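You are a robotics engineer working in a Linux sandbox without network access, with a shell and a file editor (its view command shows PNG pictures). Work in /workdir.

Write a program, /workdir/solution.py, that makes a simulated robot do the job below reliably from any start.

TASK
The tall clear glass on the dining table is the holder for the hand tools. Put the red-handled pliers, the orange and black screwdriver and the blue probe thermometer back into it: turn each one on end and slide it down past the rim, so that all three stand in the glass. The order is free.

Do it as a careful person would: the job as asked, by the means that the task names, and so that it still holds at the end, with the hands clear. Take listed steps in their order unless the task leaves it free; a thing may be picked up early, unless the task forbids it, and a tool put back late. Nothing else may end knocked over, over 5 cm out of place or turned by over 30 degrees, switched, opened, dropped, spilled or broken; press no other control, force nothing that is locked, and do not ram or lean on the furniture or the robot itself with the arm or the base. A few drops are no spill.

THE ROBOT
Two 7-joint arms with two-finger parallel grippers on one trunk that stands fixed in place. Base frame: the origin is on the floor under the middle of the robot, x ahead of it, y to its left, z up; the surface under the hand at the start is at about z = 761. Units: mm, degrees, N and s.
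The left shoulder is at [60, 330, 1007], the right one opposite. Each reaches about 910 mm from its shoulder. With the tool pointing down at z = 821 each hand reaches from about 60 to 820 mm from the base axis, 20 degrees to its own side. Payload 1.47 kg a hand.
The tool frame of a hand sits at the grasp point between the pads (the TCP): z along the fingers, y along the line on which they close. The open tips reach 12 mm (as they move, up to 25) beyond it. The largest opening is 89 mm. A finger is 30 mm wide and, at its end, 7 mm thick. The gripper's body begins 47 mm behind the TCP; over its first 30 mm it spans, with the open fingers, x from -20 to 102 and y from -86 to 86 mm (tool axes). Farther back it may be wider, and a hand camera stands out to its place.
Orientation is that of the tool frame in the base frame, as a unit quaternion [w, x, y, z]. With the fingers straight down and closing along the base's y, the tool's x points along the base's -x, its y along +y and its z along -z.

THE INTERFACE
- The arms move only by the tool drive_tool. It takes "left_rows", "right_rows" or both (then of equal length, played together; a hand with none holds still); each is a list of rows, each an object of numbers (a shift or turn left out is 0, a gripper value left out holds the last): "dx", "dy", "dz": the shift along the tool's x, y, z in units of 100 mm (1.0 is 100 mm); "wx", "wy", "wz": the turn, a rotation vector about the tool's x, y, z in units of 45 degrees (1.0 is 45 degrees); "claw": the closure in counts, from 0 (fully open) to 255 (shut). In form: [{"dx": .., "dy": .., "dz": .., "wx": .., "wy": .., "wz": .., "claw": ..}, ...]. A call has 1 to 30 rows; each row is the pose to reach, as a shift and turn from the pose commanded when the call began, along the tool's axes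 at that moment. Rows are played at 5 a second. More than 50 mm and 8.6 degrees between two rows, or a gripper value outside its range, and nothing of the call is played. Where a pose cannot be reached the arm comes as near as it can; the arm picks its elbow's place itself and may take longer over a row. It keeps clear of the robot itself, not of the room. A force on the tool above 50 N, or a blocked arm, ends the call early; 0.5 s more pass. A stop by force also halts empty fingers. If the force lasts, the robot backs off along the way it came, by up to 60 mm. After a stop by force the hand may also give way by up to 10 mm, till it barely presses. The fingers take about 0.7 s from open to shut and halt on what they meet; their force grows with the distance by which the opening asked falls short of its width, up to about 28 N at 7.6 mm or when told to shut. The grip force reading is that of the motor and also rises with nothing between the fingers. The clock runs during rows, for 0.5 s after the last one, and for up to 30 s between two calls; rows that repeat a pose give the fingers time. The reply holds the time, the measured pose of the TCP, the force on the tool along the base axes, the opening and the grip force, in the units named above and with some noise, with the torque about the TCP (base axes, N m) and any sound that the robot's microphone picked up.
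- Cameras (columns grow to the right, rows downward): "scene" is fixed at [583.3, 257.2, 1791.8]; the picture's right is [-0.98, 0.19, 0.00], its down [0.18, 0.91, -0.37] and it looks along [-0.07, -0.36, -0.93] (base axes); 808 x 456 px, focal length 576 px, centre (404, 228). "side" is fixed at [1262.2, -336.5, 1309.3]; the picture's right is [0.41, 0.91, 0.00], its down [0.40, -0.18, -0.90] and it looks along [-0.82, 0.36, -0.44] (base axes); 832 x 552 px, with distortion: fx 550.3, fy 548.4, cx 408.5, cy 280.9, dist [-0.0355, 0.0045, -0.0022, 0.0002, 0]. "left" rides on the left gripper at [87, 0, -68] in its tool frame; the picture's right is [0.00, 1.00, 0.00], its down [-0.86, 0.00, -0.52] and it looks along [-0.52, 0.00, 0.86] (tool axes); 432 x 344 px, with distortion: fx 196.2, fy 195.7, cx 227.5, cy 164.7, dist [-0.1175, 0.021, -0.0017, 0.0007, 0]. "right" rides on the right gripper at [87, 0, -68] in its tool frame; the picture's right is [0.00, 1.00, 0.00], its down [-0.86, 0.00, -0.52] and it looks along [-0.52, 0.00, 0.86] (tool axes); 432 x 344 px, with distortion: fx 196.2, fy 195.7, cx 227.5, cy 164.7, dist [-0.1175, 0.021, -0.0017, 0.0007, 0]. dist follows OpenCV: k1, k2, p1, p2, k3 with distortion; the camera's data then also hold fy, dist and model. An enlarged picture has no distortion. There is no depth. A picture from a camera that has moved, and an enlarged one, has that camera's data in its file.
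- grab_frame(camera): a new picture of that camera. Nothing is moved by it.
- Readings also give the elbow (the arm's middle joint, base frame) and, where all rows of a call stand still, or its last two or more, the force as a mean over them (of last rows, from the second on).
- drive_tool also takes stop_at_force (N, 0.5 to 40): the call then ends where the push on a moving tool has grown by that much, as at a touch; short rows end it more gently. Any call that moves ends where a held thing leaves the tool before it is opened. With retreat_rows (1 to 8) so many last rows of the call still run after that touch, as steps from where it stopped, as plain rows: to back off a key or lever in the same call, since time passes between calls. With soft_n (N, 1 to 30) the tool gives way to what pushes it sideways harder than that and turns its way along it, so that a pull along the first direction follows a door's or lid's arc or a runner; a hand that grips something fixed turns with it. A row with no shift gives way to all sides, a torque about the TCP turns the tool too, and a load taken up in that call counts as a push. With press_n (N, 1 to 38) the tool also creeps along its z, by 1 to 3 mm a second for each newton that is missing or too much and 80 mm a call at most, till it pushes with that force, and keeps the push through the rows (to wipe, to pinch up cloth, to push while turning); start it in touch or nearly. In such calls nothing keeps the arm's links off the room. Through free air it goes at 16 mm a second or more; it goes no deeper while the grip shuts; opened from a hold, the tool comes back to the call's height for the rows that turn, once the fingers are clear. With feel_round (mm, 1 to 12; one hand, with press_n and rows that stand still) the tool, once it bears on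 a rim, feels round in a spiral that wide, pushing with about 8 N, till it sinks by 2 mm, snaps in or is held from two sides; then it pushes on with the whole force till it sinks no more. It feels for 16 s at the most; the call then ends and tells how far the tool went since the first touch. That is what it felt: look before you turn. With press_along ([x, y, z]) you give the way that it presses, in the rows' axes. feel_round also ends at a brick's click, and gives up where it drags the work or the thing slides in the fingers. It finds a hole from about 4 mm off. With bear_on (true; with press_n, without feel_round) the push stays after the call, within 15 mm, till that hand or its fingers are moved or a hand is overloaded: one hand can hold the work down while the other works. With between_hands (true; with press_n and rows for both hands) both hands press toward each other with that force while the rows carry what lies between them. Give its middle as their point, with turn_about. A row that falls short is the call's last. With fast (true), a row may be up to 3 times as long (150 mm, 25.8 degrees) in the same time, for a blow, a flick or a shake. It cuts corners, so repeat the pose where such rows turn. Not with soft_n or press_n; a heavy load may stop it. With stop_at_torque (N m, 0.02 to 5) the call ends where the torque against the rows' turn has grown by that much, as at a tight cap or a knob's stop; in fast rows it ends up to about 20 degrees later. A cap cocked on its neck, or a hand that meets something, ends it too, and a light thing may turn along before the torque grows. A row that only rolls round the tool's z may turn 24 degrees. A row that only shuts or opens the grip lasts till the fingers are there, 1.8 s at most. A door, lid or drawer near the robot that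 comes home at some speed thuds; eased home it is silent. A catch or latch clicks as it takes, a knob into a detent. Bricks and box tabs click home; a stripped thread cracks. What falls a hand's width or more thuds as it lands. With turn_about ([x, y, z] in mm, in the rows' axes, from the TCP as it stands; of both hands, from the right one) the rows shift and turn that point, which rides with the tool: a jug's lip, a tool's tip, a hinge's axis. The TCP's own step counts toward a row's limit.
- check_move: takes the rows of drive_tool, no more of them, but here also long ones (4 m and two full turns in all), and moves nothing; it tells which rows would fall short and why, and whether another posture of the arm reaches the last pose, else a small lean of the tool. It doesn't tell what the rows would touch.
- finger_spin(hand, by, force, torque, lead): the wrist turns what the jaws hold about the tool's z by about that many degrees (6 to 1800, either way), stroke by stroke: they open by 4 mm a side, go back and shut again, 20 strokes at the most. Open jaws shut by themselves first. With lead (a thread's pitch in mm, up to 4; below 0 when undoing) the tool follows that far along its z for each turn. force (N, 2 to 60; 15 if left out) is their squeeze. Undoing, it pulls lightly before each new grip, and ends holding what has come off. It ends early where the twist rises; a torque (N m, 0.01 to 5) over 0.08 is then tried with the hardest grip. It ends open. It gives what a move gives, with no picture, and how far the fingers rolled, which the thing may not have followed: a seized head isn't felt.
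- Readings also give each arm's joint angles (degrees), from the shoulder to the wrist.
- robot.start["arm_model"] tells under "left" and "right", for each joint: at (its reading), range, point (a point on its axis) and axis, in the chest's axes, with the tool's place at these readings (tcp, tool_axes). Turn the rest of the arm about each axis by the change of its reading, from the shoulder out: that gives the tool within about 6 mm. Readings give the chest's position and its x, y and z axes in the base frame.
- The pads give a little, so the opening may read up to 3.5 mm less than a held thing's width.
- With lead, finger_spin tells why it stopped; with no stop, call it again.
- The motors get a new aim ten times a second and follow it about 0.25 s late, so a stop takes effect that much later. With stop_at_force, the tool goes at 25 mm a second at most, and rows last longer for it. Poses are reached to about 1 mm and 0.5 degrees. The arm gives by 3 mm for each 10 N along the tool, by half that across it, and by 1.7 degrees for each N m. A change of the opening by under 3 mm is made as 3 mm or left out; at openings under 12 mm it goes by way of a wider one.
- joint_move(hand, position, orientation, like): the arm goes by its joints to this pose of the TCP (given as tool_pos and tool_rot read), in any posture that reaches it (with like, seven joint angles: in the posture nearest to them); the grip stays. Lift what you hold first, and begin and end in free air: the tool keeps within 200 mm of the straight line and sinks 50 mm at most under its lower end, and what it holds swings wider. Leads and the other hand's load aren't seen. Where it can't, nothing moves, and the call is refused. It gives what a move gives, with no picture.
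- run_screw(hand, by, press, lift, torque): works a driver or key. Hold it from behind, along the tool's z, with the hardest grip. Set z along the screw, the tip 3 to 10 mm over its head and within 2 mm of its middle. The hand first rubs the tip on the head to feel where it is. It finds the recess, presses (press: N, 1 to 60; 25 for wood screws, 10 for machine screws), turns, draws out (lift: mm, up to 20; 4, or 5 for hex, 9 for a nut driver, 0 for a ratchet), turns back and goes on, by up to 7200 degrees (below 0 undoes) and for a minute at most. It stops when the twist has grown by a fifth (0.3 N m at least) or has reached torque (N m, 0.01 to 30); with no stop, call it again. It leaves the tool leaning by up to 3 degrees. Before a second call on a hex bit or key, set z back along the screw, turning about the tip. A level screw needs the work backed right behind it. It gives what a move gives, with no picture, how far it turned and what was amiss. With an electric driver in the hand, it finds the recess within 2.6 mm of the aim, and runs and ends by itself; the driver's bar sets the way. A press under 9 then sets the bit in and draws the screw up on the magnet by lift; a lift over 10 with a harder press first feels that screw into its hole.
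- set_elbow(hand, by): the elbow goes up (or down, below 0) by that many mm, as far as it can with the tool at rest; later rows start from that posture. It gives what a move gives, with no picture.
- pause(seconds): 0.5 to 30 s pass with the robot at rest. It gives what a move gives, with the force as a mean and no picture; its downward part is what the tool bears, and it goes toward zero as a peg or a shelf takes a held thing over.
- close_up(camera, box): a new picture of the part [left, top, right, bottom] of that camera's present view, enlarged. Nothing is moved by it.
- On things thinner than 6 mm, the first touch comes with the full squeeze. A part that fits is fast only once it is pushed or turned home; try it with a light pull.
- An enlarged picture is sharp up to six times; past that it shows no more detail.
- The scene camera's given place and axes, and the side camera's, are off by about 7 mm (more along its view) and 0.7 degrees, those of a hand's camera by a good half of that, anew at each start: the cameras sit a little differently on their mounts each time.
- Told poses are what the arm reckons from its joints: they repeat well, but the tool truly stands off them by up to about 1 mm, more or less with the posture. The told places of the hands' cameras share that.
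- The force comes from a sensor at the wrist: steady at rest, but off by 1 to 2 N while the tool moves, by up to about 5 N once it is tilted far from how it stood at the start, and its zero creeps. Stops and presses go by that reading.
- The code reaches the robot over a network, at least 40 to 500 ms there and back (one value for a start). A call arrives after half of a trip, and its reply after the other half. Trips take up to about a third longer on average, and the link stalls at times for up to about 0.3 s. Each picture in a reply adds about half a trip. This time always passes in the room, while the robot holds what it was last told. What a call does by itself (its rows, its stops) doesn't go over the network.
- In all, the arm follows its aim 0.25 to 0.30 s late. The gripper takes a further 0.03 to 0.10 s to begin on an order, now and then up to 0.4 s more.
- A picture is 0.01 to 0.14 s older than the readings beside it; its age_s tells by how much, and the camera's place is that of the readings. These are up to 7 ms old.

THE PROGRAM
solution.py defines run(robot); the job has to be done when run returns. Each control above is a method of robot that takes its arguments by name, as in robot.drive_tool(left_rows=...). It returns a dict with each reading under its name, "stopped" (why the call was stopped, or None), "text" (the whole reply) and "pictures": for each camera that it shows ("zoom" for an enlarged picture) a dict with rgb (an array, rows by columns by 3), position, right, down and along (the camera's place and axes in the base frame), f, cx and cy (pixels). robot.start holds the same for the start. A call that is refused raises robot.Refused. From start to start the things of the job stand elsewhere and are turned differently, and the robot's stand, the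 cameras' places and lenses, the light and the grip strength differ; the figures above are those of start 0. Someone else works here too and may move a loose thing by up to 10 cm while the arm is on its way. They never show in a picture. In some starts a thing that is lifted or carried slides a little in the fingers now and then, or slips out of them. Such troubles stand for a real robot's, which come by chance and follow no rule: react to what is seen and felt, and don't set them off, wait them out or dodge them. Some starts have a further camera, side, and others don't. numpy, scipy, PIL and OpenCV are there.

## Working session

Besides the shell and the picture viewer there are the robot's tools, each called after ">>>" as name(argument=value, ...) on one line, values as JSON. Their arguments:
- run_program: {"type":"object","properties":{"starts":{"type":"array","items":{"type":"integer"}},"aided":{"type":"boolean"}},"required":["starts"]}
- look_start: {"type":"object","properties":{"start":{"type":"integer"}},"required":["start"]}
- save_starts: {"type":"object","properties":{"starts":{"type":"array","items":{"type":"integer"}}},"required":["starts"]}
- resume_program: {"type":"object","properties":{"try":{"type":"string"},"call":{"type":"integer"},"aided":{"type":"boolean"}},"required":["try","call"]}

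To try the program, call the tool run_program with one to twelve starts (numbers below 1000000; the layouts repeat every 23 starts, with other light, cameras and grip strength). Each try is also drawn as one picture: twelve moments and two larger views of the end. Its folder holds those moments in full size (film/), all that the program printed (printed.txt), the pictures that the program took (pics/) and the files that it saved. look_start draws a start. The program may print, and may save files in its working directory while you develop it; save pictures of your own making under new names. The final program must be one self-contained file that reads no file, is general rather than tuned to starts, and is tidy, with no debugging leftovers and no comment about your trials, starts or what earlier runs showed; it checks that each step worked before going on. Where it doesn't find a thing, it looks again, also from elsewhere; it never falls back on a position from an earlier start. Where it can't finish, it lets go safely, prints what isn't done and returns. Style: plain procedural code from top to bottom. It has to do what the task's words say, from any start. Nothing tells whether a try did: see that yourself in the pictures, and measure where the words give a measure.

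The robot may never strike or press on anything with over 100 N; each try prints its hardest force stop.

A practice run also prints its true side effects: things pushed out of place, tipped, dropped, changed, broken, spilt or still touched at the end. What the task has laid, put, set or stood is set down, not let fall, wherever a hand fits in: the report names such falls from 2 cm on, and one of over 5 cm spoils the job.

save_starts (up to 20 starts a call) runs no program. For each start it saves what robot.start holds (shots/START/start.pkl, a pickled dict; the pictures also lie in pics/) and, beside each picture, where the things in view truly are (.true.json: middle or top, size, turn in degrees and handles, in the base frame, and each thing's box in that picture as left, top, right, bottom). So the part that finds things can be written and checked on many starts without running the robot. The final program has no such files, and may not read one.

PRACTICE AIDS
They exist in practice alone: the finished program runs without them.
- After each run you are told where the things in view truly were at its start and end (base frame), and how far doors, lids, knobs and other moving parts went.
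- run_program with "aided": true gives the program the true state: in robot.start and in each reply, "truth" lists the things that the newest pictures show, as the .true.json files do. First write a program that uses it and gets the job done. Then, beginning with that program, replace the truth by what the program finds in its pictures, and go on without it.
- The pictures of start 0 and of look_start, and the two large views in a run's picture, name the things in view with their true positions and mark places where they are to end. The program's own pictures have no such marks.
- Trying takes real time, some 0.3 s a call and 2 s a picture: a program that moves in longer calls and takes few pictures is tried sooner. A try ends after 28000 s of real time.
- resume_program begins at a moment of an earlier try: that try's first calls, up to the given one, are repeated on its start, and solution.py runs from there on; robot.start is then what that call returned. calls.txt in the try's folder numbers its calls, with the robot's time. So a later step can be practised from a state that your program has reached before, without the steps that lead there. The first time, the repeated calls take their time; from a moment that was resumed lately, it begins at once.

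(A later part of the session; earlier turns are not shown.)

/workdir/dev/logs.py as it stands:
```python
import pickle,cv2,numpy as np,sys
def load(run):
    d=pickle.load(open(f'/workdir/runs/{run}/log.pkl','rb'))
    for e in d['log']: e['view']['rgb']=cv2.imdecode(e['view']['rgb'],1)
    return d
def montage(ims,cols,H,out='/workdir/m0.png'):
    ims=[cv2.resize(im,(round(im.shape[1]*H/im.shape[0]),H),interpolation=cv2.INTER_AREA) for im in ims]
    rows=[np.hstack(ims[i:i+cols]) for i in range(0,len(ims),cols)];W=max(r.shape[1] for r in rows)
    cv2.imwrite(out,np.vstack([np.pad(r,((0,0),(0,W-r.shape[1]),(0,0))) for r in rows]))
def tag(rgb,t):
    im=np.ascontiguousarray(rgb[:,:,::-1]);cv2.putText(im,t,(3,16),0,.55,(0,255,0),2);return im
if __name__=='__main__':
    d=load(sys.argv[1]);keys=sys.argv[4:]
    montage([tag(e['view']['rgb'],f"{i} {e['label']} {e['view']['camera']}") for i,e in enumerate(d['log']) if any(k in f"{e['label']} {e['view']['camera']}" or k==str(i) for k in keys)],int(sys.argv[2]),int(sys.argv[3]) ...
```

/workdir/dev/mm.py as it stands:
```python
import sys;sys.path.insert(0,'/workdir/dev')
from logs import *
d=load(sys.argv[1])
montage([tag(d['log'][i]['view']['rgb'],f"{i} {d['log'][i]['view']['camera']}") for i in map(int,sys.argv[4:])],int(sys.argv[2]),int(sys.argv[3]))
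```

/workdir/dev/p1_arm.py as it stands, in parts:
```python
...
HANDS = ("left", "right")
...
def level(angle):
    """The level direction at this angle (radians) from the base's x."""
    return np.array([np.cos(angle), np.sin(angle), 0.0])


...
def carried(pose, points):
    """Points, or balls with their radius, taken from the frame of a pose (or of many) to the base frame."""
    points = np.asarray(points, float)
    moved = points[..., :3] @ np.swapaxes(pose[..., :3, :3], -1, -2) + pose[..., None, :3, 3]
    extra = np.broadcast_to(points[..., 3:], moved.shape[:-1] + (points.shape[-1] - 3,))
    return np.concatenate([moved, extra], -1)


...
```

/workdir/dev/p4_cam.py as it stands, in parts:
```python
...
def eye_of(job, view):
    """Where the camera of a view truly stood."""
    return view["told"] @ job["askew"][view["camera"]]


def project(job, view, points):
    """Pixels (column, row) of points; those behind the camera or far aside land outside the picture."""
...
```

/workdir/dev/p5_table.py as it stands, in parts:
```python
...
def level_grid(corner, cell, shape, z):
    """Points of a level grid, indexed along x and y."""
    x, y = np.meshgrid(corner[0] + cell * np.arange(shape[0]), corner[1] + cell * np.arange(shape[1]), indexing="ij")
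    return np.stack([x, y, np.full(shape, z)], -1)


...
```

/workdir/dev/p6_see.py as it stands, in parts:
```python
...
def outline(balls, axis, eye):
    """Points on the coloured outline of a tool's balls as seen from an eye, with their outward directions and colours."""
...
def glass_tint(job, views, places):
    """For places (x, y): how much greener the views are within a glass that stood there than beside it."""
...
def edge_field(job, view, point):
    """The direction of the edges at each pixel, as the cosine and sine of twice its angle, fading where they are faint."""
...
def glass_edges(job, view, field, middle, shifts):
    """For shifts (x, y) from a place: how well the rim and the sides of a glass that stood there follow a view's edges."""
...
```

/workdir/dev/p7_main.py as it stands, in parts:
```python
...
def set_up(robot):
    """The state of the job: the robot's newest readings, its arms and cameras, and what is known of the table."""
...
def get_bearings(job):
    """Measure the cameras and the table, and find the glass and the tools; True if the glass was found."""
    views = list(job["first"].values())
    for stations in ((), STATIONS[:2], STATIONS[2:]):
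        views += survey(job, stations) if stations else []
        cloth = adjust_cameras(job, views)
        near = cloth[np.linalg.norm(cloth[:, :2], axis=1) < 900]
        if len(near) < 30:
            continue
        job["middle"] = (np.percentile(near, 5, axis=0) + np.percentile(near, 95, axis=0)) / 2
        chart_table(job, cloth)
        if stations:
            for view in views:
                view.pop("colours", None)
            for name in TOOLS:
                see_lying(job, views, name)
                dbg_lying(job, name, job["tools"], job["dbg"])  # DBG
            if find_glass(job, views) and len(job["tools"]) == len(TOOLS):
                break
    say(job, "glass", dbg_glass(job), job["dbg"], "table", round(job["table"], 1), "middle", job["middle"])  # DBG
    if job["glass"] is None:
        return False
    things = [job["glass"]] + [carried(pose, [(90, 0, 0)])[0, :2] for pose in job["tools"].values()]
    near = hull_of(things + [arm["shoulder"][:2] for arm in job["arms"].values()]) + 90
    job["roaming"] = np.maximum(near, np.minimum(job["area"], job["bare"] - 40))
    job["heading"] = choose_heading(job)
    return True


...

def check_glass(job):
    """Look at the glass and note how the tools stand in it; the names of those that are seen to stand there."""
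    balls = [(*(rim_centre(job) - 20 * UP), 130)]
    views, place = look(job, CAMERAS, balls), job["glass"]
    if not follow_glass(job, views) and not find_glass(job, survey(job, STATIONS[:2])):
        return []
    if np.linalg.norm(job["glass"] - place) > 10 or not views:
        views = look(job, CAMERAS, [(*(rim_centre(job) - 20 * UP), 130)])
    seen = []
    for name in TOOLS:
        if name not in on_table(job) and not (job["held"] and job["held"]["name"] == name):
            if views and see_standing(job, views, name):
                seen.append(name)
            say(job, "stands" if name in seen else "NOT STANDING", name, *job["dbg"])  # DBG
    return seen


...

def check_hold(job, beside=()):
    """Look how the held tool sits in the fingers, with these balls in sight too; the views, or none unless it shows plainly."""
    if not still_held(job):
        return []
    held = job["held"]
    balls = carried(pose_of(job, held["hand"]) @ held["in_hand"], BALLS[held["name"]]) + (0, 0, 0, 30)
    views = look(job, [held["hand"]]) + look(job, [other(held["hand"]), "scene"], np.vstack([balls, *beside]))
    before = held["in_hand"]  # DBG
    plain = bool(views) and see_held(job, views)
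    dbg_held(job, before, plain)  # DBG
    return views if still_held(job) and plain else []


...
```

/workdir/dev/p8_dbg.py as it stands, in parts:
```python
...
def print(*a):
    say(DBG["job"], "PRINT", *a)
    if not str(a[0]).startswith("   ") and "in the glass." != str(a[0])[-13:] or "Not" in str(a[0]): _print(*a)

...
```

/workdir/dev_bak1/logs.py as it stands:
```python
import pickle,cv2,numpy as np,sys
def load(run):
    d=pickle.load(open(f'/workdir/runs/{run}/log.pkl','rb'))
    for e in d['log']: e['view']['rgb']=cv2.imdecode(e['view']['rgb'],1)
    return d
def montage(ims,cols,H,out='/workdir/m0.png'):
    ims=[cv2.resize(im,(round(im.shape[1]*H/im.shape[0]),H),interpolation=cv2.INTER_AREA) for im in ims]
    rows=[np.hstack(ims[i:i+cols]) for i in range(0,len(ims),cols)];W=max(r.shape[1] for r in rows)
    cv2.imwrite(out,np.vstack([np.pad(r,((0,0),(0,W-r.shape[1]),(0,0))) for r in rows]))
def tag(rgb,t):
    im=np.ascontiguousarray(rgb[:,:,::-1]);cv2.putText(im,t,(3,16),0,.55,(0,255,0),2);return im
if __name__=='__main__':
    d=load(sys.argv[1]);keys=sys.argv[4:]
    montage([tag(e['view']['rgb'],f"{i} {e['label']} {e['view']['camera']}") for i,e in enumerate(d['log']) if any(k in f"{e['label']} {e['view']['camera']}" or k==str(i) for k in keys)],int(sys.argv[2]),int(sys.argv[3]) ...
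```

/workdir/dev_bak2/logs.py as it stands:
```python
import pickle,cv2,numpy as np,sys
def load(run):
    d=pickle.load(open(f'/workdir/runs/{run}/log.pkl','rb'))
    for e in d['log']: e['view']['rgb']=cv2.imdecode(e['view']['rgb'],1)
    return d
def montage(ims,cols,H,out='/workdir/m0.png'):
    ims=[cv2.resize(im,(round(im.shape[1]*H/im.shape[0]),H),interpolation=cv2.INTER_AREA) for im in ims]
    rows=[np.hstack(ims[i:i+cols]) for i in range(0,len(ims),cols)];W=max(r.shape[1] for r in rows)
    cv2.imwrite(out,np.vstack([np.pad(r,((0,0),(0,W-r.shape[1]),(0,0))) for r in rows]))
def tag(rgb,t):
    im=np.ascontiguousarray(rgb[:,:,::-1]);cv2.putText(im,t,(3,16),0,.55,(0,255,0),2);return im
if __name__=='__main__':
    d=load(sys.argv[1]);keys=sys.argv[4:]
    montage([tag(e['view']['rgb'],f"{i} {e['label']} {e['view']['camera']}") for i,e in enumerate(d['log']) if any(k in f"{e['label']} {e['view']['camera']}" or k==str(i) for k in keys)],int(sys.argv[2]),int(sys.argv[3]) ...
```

View /workdir/m0.png

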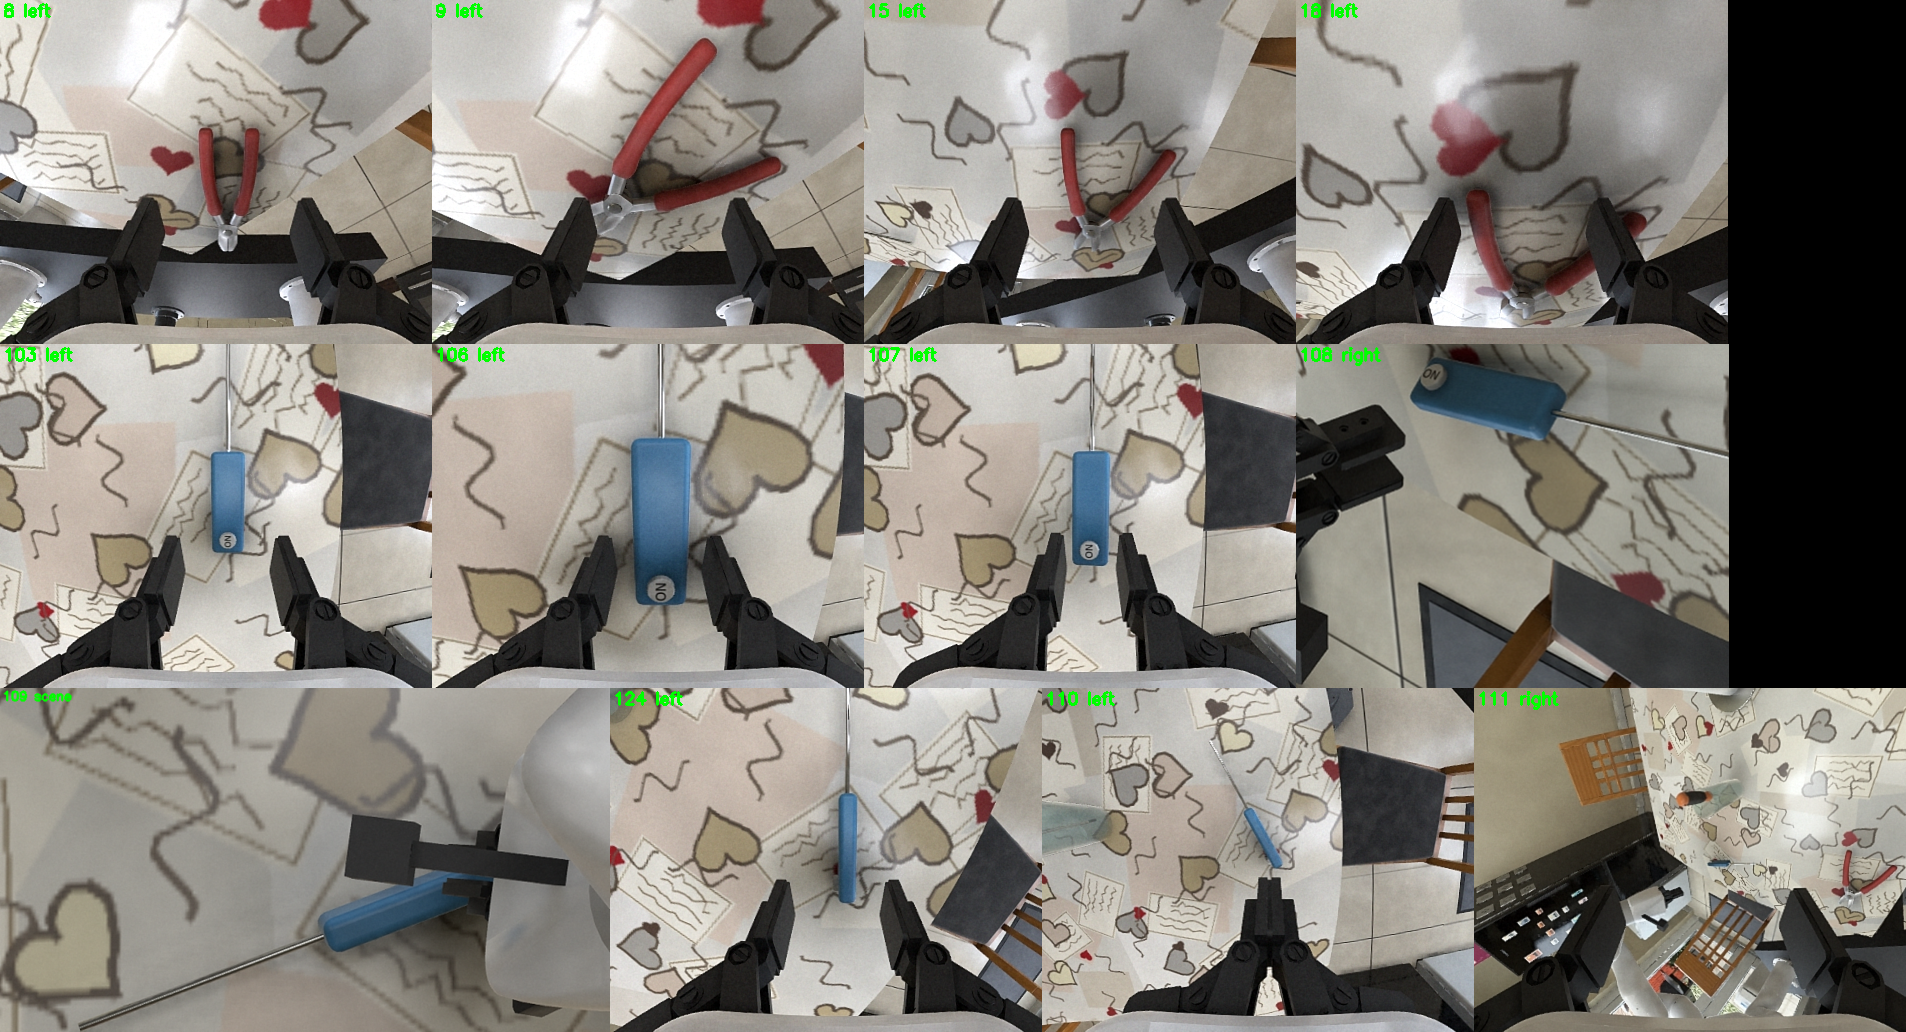

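```bash
cd /workdir; grep -v "lying.* \(22\|0\|None\) True" runs/010_start4/trace.txt | cut -c1-150 | awk 'NR<=90'
```

```text
  16.4 [5] lying pliers 0.8169294933064117 True [ 440.  -210.7] -150.9 off [ 2. -9.  1.] yaw 0 tilt -1/1
  16.4 [5] lying screwdriver 0.8669746067929777 True [703.6 231.4] 7.5 off [ 2. -0. -5.] yaw 0 tilt 3/0
  16.4 [5] lying thermometer 0.8691931687436014 True [412.3 -90. ] -4.8 off [ 0. -1. -0.] yaw -1 tilt -0/0
  16.4 [8] glass off [ 0.5 -1.1] [53 67 81] table 760.9 middle [ 596.6 -175.6  760.9]
  16.4 [8] PLAN pliers left (2, -1) 0.4 direct
  37.7 [9] lying pliers 42 True [ 441.8 -210.2] -151.0 off [ 4. -8.  1.] yaw 0 tilt -1/1
  50.6 [12] shut 55.1
  53.1 [12] PRINT    STOPPED drive_tool stopped in row 8 (left hand): the held thing left the tool; the commanded pose is now the measured one
  53.1 [12] PRINT The pliers slipped out of the fingers.
  58.0 [17] NOT STANDING pliers [15 28  0] [ 0 28]
  58.0 [17] PLAN pliers left (2, -1) 0.4 direct
  65.6 [18] lying pliers 42 True [ 465.5 -217.1] -158.5 off [ 4. -9.  1.] yaw -1 tilt -1/1
  77.6 [21] shut 55.1
  80.1 [24] held pliers True [95 25  0] w 55.1 tip moved [ 2.2 -0.6 -1.5] turn [0.5 0.6 0.2] off [ 3. -9.  1.] yaw 0 tilt -2/1
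  89.1 [27] held pliers True [98 64 84] w 55.1 tip moved [-2.1  2.2  1.9] turn [-1.5 -0.2  0.7] off [-3. -9.  1.] yaw 28 tilt 89/90
  89.1 [30] entry 0 [11. -1.  3. -0.] back 0.0 lowest 7.0 crowding 0.08
  93.4 [33] held pliers True [96 70 77] w 55.1 tip moved [ 0.4 -0.2  1.4] turn [ 0.4 -0.8 -0.1] off [-3. -8.  2.] yaw -5 tilt 89/90
  93.4 [33] glass True [26 46 24] off [ 3.1 -3. ]
  97.2 [36] held pliers True [100  61  79] w 55.1 tip moved [-0.2 -0.1 -0.7] turn [-0.   0.3  0. ] off [-3. -9.  2.] yaw -4 tilt 89/89
  97.2 [36] glass True [13 51 28] off [ 2.1 -3.3]
 101.1 [39] held pliers True [98 72 85] w 55.1 tip moved [0.2 0.4 0.2] turn [-0.1 -0.1  0.2] off [-3. -8.  1.] yaw -4 tilt 88/87
 108.0 [39] down at 7.0 lowest 7.0
 115.0 [45] stands pliers [6 0 0] [50 69 78]
 115.0 [45] PLAN screwdriver left (20, 1) 0.4 direct
 125.7 [46] lying screwdriver 42 True [701.1 230.9] 7.0 off [-1. -2. -5.] yaw 0 tilt 3/0
 138.2 [49] shut 33.5
 140.5 [52] held screwdriver True [81 76 40] w 33.5 tip moved [ 0.8 -1.4 -2.9] turn [-0.6  0.4 -0.6] off [ 0. -2. -4.] yaw -0 tilt 3/0
 150.6 [55] held screwdriver True [71 78 70] w 32.8 tip moved [-1.2 -2.   3.3] turn [-2.3 -1.   0. ] off [ 3. -2.  1.] yaw -178 tilt 89/88
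 150.6 [57] stands pliers [5 2 0] [78 69]
 150.6 [57] entry 0 [  6.   8. -12. -14.] back 0.0 lowest 0.0 crowding 2.06
 155.6 [60] held screwdriver True [58 73 75] w 32.8 tip moved [0.5 2.8 4.6] turn [ 0.8 -1.4  0.7] off [ 5. -2.  0.] yaw -144 tilt 89/87
 155.6 [60] glass not at its place [ 0 41 13]
 155.6 [62] glass True [10 62] off [-60.6  -7.9]
 167.4 [65] held screwdriver True [83 80 87] w 32.8 tip moved [-0.8 -1.6  2.3] turn [-1.9 -0.6 -0.6] off [ 5. -4.  0.] yaw 139 tilt 89/86
 167.4 [67] glass not at its place [13  2]
 167.4 [72] stands pliers [7 0 0] [34 75 77]
 167.4 [72] entry -10 [  5.   6. -12. -17.] back 0.0 lowest 0.0 crowding 1.47
 175.2 [75] held screwdriver True [85 76 67] w 32.8 tip moved [ 0.6  0.8 -2.7] turn [-0.3  0.8  0.2] off [ 4. -3. -0.] yaw -4 tilt 89/85
 175.2 [75] glass not at its place [ 0 38 15]
 175.2 [77] glass True [24 62] off [-45.8  16.6]
 186.5 [80] held screwdriver True [44 77 85] w 32.8 tip moved [-0.1  0.6  0.1] turn [-3.2  0.2 -0. ] off [ 5. -3.  1.] yaw -45 tilt 90/86
 186.5 [83] glass not at its place [ 2 17 20]
 186.5 [89] stands pliers [6 0 0] [23 71 77]
 186.5 [89] entry 0 [ 10.   8. -16. -14.] back 0.0 lowest 0.0 crowding 1.88
 194.1 [92] held screwdriver True [50 73 74] w 32.8 tip moved [ 0.4  1.  -0.1] turn [ 1.6 -0.3  0.5] off [ 5. -3.  0.] yaw -102 tilt 89/86
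 194.1 [92] glass not at its place [ 0 43 13]
 194.1 [94] glass False [14 49] off [ 0.1 -2.1]
 202.9 [97] held screwdriver True [56 75 86] w 32.8 tip moved [-0.5  1.5 -2.5] turn [-1.8  0.9  0.5] off [ 4. -1.  1.] yaw -23 tilt 89/86
 202.9 [100] stands pliers [6 0 0] [25 68 78]
 202.9 [100] entry 0 [ 10.   8. -16. -14.] back 0.0 lowest 0.0 crowding 1.78
 207.3 [103] held screwdriver True [60 73 68] w 32.8 tip moved [ 0.2 -1.2  1.7] turn [ 1.1 -0.8 -0.4] off [ 5. -2.  1.] yaw 139 tilt 89/87
 207.3 [103] glass not at its place [ 0 41 17]
 207.3 [105] glass True [10 62] off [-60.9  11.6]
 218.7 [108] held screwdriver True [51 80 89] w 32.4 tip moved [-0.1  0.2  0.9] turn [-1.2 -0.   0.2] off [ 5. -2.  0.] yaw -106 tilt 90/86
 218.7 [111] glass not at its place [ 3  5 16]
 218.7 [117] stands pliers [ 7  2 -1] [27 77 76]
 218.7 [117] entry 0 [ 10.   8. -16. -14.] back 0.0 lowest 0.0 crowding 1.54
 227.7 [120] held screwdriver True [78 79 92] w 32.4 tip moved [-1.2  2.9 -3.2] turn [-0.5  1.   1. ] off [ 3. -2.  0.] yaw -32 tilt 89/86
 227.7 [123] stands pliers [7 0 0] [26 69 79]
 227.7 [123] entry 5 [ 14.   6. -20. -11.] back 0.0 lowest 0.0 crowding 2.2
 232.4 [126] held screwdriver True [52 75 70] w 32.4 tip moved [ 1.3 -1.3  2.9] turn [ 2.  -1.  -0.6] off [ 5. -2.  0.] yaw 148 tilt 89/87
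 232.4 [126] glass True [ 0 41 22] off [ 0.6 -1.9]
 236.3 [129] held screwdriver True [73 71 74] w 32.4 tip moved [-0.4 -0.7  0.7] turn [ 1.5 -0.2 -0.2] off [ 5. -3.  1.] yaw 26 tilt 87/84
 236.3 [129] glass True [ 0 46 24] off [ 2.2 -2.9]
 240.6 [132] held screwdriver True [84 86 62] w 32.4 tip moved [ 0.  -0.1 -2. ] turn [ 1.5  0.7 -0. ] off [ 4. -2.  0.] yaw 7 tilt 78/77
 248.1 [132] PRINT    STOPPED drive_tool stopped in row 10 (left hand): the force on the tool changed by as much as was asked; the commanded pose now 
 248.1 [132] down at 1.7 lowest 0.0
 255.1 [138] stands pliers [6 0 0] [31 69 66]
 255.1 [138] stands screwdriver [-25  -7   1] [64 74 83]
 255.1 [138] PLAN thermometer left (20, 1) 0.5 direct
 267.4 [139] lying thermometer 42 True [411.8 -91.1] -4.4 off [-0. -1. -0.] yaw -0 tilt -0/0
 279.0 [142] shut 32.0
 281.3 [145] held thermometer True [74 67 43] w 32.0 tip moved [-0.1  0.6 -0.9] turn [-2.2  0.8 -0. ] off [-1. -1.  0.] yaw 0 tilt -1/0
 293.0 [148] held thermometer True [87 84 74] w 32.0 tip moved [-1.3 -0.3 17.5] turn [-3.3 -5.2  0. ] off [-1. -0.  0.] yaw 4 tilt 85/95
 293.0 [150] stands pliers [5 0 0] [78 61]
 293.0 [150] stands screwdriver [-24  -7   2] [77 85]
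 293.0 [150] entry 0 [-20.   0. -18.   0.] back 0.0 lowest 0.0 crowding 0.18
 297.7 [153] held thermometer True [89 78 76] w 32.0 tip moved [-0.1  0.9  0.4] turn [3.4 0.1 0.3] off [-0. -0.  0.] yaw 109 tilt 89/90
 297.7 [153] glass not at its place [ 0 35 21]
 297.7 [155] glass True [14 58] off [-68.4  24.4]
 316.2 [158] held thermometer True [86 89 82] w 32.0 tip moved [-0.9 -1.5  9. ] turn [ 0.9 -2.4 -0.3] off [ 0. -1.  1.] yaw 7 tilt 87/93
 316.2 [161] glass not at its place [ 0 17 -6]
 316.2 [166] stands pliers [ 8  0 -1] [30 71 64]
 316.2 [166] stands screwdriver [-24  -8   2] [57 74 85]
 316.2 [166] entry 0 [-20.  -1. -16.   7.] back 0.0 lowest 0.0 crowding 0.01
 334.4 [169] held thermometer True [87 91 69] w 32.0 tip moved [0.4 0.1 9.4] turn [ 0.8 -2.8 -0. ] off [-0. -1.  0.] yaw 10 tilt 87/93
 334.4 [172] stands pliers [ 7 -1  0] [38 73 64]
 334.4 [172] stands screwdriver [-24  -7   1] [80 75 84]
 334.4 [172] entry 5 [-20.  -1. -16.   7.] back 0.0 lowest 0.0 crowding 0.01
 339.3 [175] held thermometer True [88 80 72] w 32.0 tip moved [ 0.1 -1.   0.2] turn [ 0.4  0.1 -0.3] off [ 0. -1.  0.] yaw -34 tilt 90/90
```

```bash
cd /workdir; python3 dev/mm.py 010_start4 4 420 7 57 58 59 60 61 56 30
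```

```text
(no output)
```

View /workdir/m0.png

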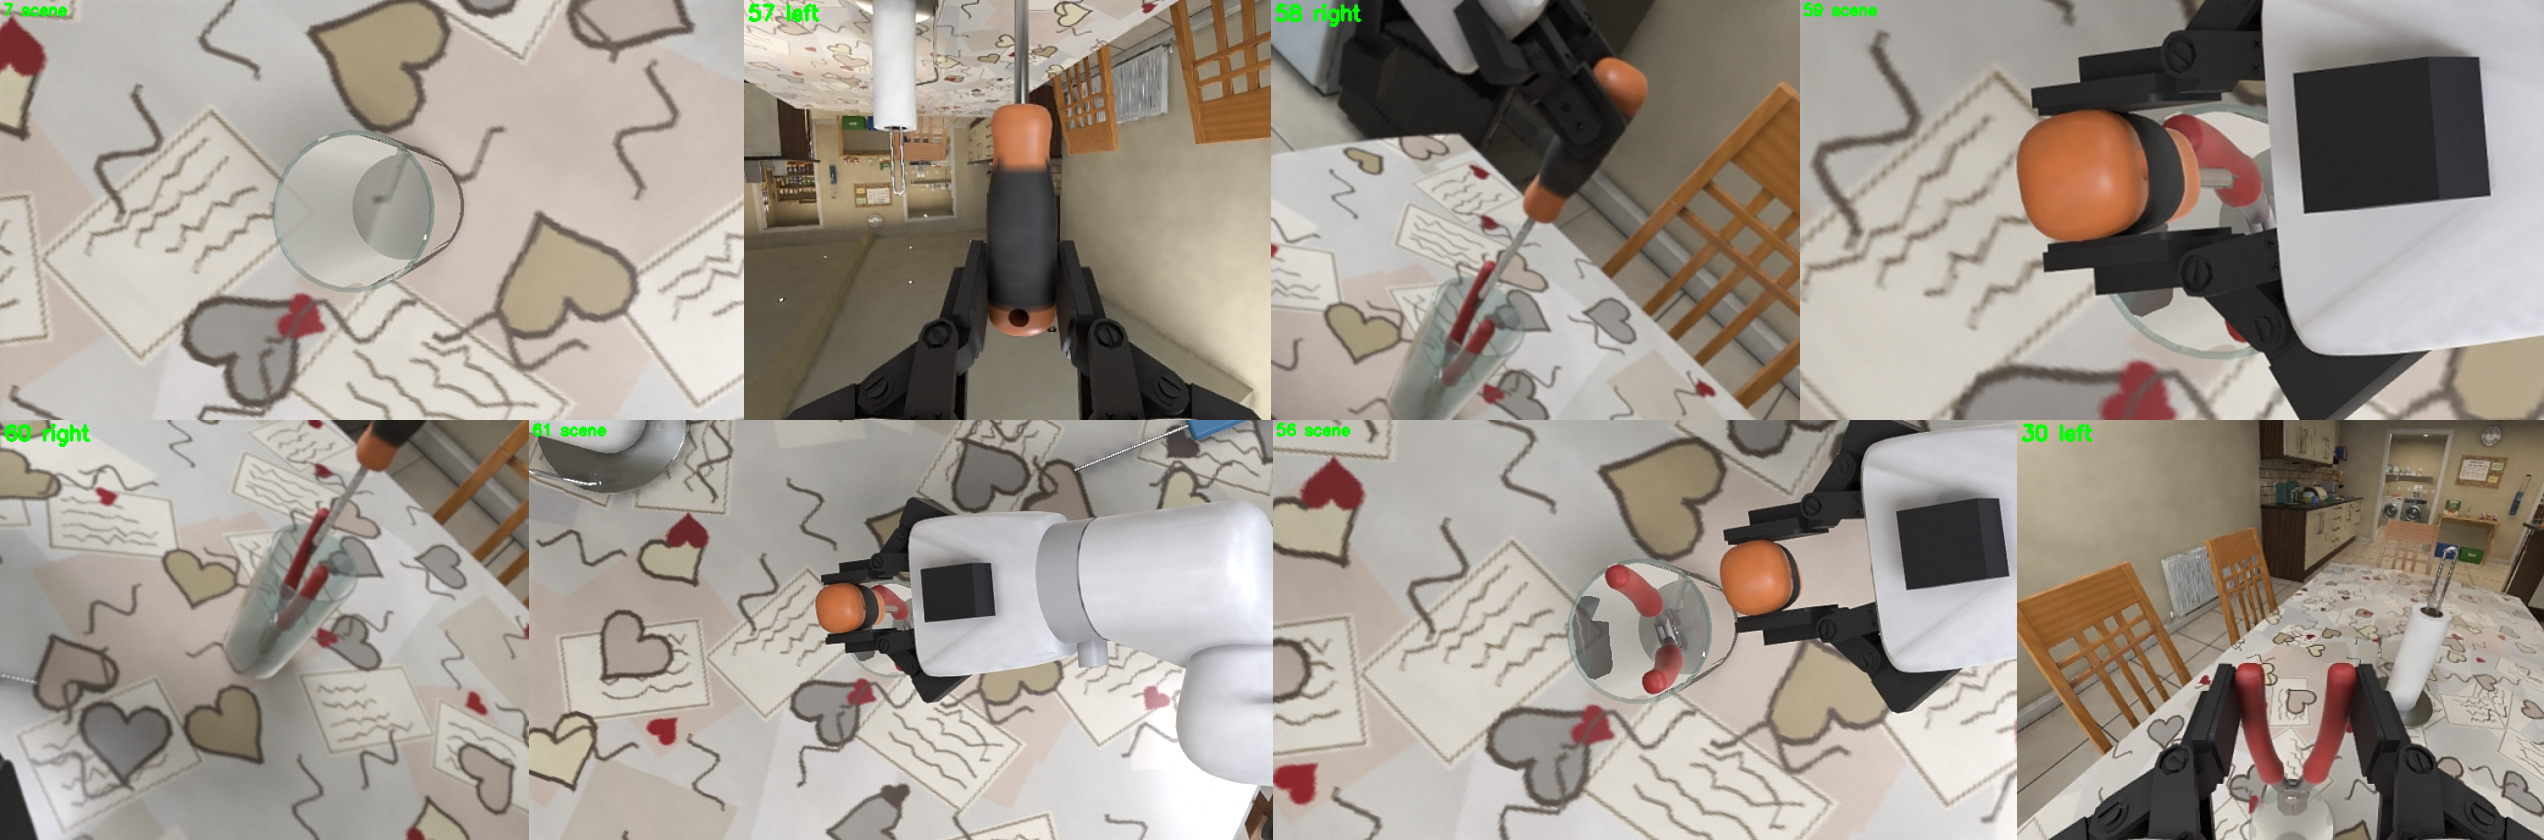

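```bash
cd /workdir; cat > dev/base.py <<'EOF'
import sys,time,pickle,glob,copy
sys.path.insert(0,'/workdir/dev')
for f in ('p1_arm','p2_plan','p3_move','p4_cam','p5_table','p6_see','p7_main'):
    exec(compile(open(f'/workdir/dev/{f}.py').read(),f,'exec'))
from logs import load,montage,tag
np.set_printoptions(precision=2,suppress=True,linewidth=200)
NAMES={'pliers':'pliers','cross screwdriver':'screwdriver','probe thermometer':'thermometer','pint glass':'glass'}
def say(job,*a): pass
def dbg_start(job): pass
class R: pass
def open_run(run):
    d=load(run);r=R();r.start=d['start'];job=set_up(r);job.update({k:np.float32(v) for k,v in d['maps'].items()})
    truth={}
    for e in d['log']:
        truth=dict(truth,**{NAMES[t['name']]:t for t in e['now'].get('truth',[]) if t['name'] in NAMES});e['truth']=truth
    return d,job
def restore(job,e):
    job.update(copy.deepcopy(e['state']));job['now'].update(e['now'])
    if 'after' in globals(): after(job)
def groups(d):
    out=[]
    for i,e in enumerate(d['log']):
        e['i']=i
        if out and out[-1][-1]['label']==e['label'] and e['view']['camera'] not in [x['view']['camera'] for x in out[-1]]: out[-1].append(e)
        else: out.append([e])
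    return out
def runs(*pre): return sorted(p.split('/')[-2] for q in pre for p in glob.glob(f'/workdir/runs/{q}*/log.pkl'))
def draw(job,v,shape,pose,im=None,col=(0,255,0),S=1):
    if im is None: im=cv2.resize(np.ascontiguousarray(v['rgb'][:,:,::-1]),None,fx=S,fy=S,interpolation=cv2.INTER_CUBIC)
    p,_,_=outline(carried(pose,shape),pose[:3,0],eye_of(job,v)[:3,3])
    for u in (project(job,v,p)+.5)*S: cv2.circle(im,(int(u[0]),int(u[1])),2,col,-1)
    return im
EOF
cat > dev/t_g2.py <<'EOF'
exec(open('/workdir/dev/base.py').read())
rng=np.random.default_rng(0)
out=[]
for run in runs('009','010'):
    d,job=open_run(run)
    for g in groups(d):
        lab=g[0]['label']
        if not(lab.startswith('check_hold<lower') or lab.startswith('check_glass') or lab.startswith('find_glass')): continue
        restore(job,g[-1]);views=[e['view'] for e in g];t=np.array(g[-1]['truth']['glass']['centre'][:2])
        fields=[edge_field(job,v,np.array([*t,job['table']+150])) for v in views]
        grid=level_grid((-6,-6),1.5,(9,9),0).reshape(-1,3)[:,:2]
        def score(p): 
            f=np.array([glass_edges(job,v,fl,p,grid) for v,fl in zip(views,fields)]);k=f.sum(0).argmax()
            tint=np.array([glass_tint(job,[v],(p+grid[k])[None])[0] if v['camera'] in HANDS else 0 for v in views])
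            return f[:,k],tint,grid[k]
        tr=score(t);fa=[score(t+rng.uniform(20,100)*level(rng.uniform(0,7))[:2]) for _ in range(6)]
        out.append((run,g[0]['i'],lab,[v['camera'] for v in views],job['held'] and job['held']['hand'],tr,fa))
pickle.dump(out,open('/tmp/g2.pkl','wb'))
for kind in ('find_glass','check_glass<take','check_glass<bring','check_hold'):
    o=[x for x in out if x[2].startswith(kind)]
    for nm,fn in (('edge sum',lambda s:np.maximum(s[0],0).sum()),('edge max',lambda s:s[0].max()),('tint max',lambda s:s[1].max()),('both',lambda s:np.maximum(s[0],0).sum()+s[1].max())):
        print(kind,len(o),nm,'true',np.percentile([fn(x[5]) for x in o],[0,5,25,50]),'false',np.percentile([fn(f) for x in o for f in x[6]],[50,90,99,100]))
    print('   err',np.percentile([np.linalg.norm(x[5][2]) for x in o],[50,90,100]))
EOF
time python3 dev/t_g2.py
```

```text
find_glass 9 edge sum true [1.88 1.88 1.92 2.09] false [0.19 0.37 0.51 0.62]
find_glass 9 edge max true [0.73 0.73 0.77 0.78] false [0.13 0.28 0.37 0.37]
find_glass 9 tint max true [0.79 0.79 0.81 0.83] false [0.08 0.78 0.81 0.81]
find_glass 9 both true [2.69 2.72 2.78 2.95] false [0.31 1.05 1.32 1.42]
   err [1.5  2.37 3.35]
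check_glass<take 60 edge sum true [0.92 1.11 1.29 1.4 ] false [0.21 0.41 0.53 0.7 ]
check_glass<take 60 edge max true [0.47 0.52 0.63 0.69] false [0.15 0.27 0.38 0.4 ]
check_glass<take 60 tint max true [0.   0.15 0.28 0.41] false [0.   0.41 0.68 0.79]
check_glass<take 60 both true [0.92 1.25 1.6  1.88] false [0.27 0.69 1.15 1.27]
   err [1.5  2.12 4.5 ]
check_glass<bring 43 edge sum true [0.93 1.11 1.28 1.38] false [0.23 0.44 0.57 0.64]
check_glass<bring 43 edge max true [0.5  0.61 0.64 0.7 ] false [0.16 0.29 0.39 0.44]
check_glass<bring 43 tint max true [0.   0.23 0.34 0.37] false [0.   0.25 0.51 0.67]
check_glass<bring 43 both true [1.16 1.32 1.63 1.75] false [0.28 0.61 0.94 1.22]
   err [1.5  3.   5.41]
check_hold 84 edge sum true [0.44 0.48 0.71 0.94] false [0.18 0.34 0.49 0.54]
check_hold 84 edge max true [0.24 0.28 0.43 0.52] false [0.13 0.24 0.39 0.44]
check_hold 84 tint max true [0.   0.02 0.25 0.31] false [0.   0.2  0.47 0.63]
check_hold 84 both true [0.48 0.66 0.97 1.3 ] false [0.22 0.47 0.83 0.98]
   err [1.5  4.24 6.71]
real	0m26.433s
user	0m25.813s
sys	0m0.539s
```

```bash
cd /workdir; for s in 8 10; do echo == $s; grep -E "PLAN|entry|down at|stuck|stands|NOT|PRINT|laid|glass [nF]|held.*False" runs/010_start$s/trace.txt | grep -v "force on the tool" | cut -c1-130; done; python3 - <<'EOF'
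import sys;sys.path.insert(0,'/workdir/dev')
from logs import *
d=load('010_start8')
print([(i,e['label'][:16],e['view']['camera'][0]) for i,e in enumerate(d['log']) if e['label'].startswith('check_glass')])
EOF
```

```text
== 8
  19.2 [8] PLAN pliers left (2, -1) 0.5 direct
  63.4 [21] entry 0 [11. -1.  3. -0.] back 0.0 lowest 8.0 crowding 0.08
  84.0 [30] down at 8.9 lowest 9.0
  91.3 [36] stands pliers [ 2  7 -1] [61 75 91]
  91.3 [36] PLAN screwdriver left (20, 1) 0.3 direct
 110.2 [43] stands pliers [ 2  6 -2] [76 92]
 110.2 [43] PLAN screwdriver left (20, 1) 0.3 direct
 141.8 [56] stands pliers [ 2 10  0] [36 76 91]
 141.8 [56] entry 0 [-13.   2.  21.   6.] back 0.0 lowest 0.0 crowding 3.52
 165.3 [65] down at 1.2 lowest 0.0
 172.3 [71] stands pliers [ 0 11 -1] [26 31 80]
 172.3 [71] stands screwdriver [21 13  0] [50 63 83]
 172.3 [71] PLAN thermometer left (55.0, 1, 0) 2.5 via table
 219.1 [87] laid thermometer gap -1.3
 223.3 [92] stands pliers [0 7 0] [47 78]
 223.3 [92] stands screwdriver [22 12  2] [77 82]
 223.3 [92] PLAN thermometer left (20, 1) 0.4 direct
 260.8 [104] stands pliers [1 5 0] [30 86]
 260.8 [104] stands screwdriver [20 12  0] [65 81]
 260.8 [104] entry -10 [13. -3.  5. 22.] back 0.0 lowest 0.0 crowding 8.01
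 284.5 [113] down at 3.7 lowest 0.0
 291.8 [119] stands pliers [ 0  6 -1] [44 25 75]
 291.8 [119] stands screwdriver [21 14  0] [47 48 70]
 291.8 [119] stands thermometer [ 2 28  0] [33 53 91]
 291.8 [119] PRINT The pliers: in the glass.
 291.8 [119] PRINT The screwdriver: in the glass.
 291.8 [119] PRINT The thermometer: in the glass.
== 10
  15.7 [8] PLAN pliers right (2, -1) 1.1 direct
  55.8 [21] entry 0 [11. -1.  3. -0.] back 0.0 lowest 5.0 crowding 0.08
  74.5 [30] down at 5.3 lowest 5.0
  81.1 [36] stands pliers [3 2 0] [71 68 92]
  81.1 [36] PLAN screwdriver left (50.0, -15, 0) 2.6 via table
 120.9 [51] laid screwdriver gap -2.4
 124.6 [56] stands pliers [2 8 0] [68 95]
 124.6 [56] PLAN screwdriver right (10, -1) 0.9 direct
 139.6 [63] stands pliers [4 4 2] [73 91]
 139.6 [63] PLAN screwdriver right (10, -1) 0.9 direct
 169.6 [76] stands pliers [4 3 2] [71 11 92]
 169.6 [76] entry 0 [ 11.  10. -15. -14.] back 0.0 lowest 0.0 crowding 2.45
 189.5 [85] down at 7.0 lowest 0.0
 196.3 [91] stands pliers [3 5 1] [70 81 68]
 196.3 [91] stands screwdriver [-15 -16   1] [51 83 82]
 196.3 [91] PLAN thermometer left (55.0, -1, 0) 2.7 via table
 234.8 [106] laid thermometer gap 0.0
 238.7 [111] stands pliers [2 7 0] [63 90]
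 238.7 [111] stands screwdriver [-16 -15   1] [68 79]
 238.7 [111] PLAN thermometer right (20, 1) 0.6 direct
 274.5 [123] stands pliers [5 5 1] [70 84]
 274.5 [123] stands screwdriver [-16 -16   2] [51 82]
 274.5 [123] entry 0 [-20.   0. -18.   0.] back 0.0 lowest 0.0 crowding 0.13
 294.6 [132] down at 0.4 lowest 0.0
 301.4 [138] stands pliers [4 3 0] [43 12 75]
 301.4 [138] stands screwdriver [-14 -16   1] [43 24 82]
 301.4 [138] stands thermometer [-15  -1   1] [75 92 89]
 301.4 [138] PRINT The pliers: in the glass.
 301.4 [138] PRINT The screwdriver: in the glass.
 301.4 [138] PRINT The thermometer: in the glass.
[(18, 'check_glass<brin', 'l'), (19, 'check_glass<brin', 'r'), (20, 'check_glass<brin', 's'), (33, 'check_glass<take', 'l'), (34, 'check_glass<take', 'r'), (35, 'check_glass<take', 's'), (41, 'check_glass<take', 'r'), (42, 'check_glass<take', 's'), (53, 'check_glass<brin', 'l'), (54, 'check_glass<brin', 'r'), (55, 'check_glass<brin', 's'), (68, 'check_glass<take', 'l'), (69, 'check_glass<take', 'r'), (70, 'check_glass<take', 's'), (90, 'check_glass<take', 'r'), (91, 'check_glass<take', 's'), (102, 'check_glass<brin', 'r'), (103, 'check_glass<brin', 's'), (116, 'check_glass<take', 'l'), (117, 'check_glass<take', 'r'), (118, 'check_glass<take', 's')]
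```

```bash
cd /workdir; python3 dev/mm.py 010_start8 4 380 34 35 54 69 70 111 117 118
```

```text
(no output)
```

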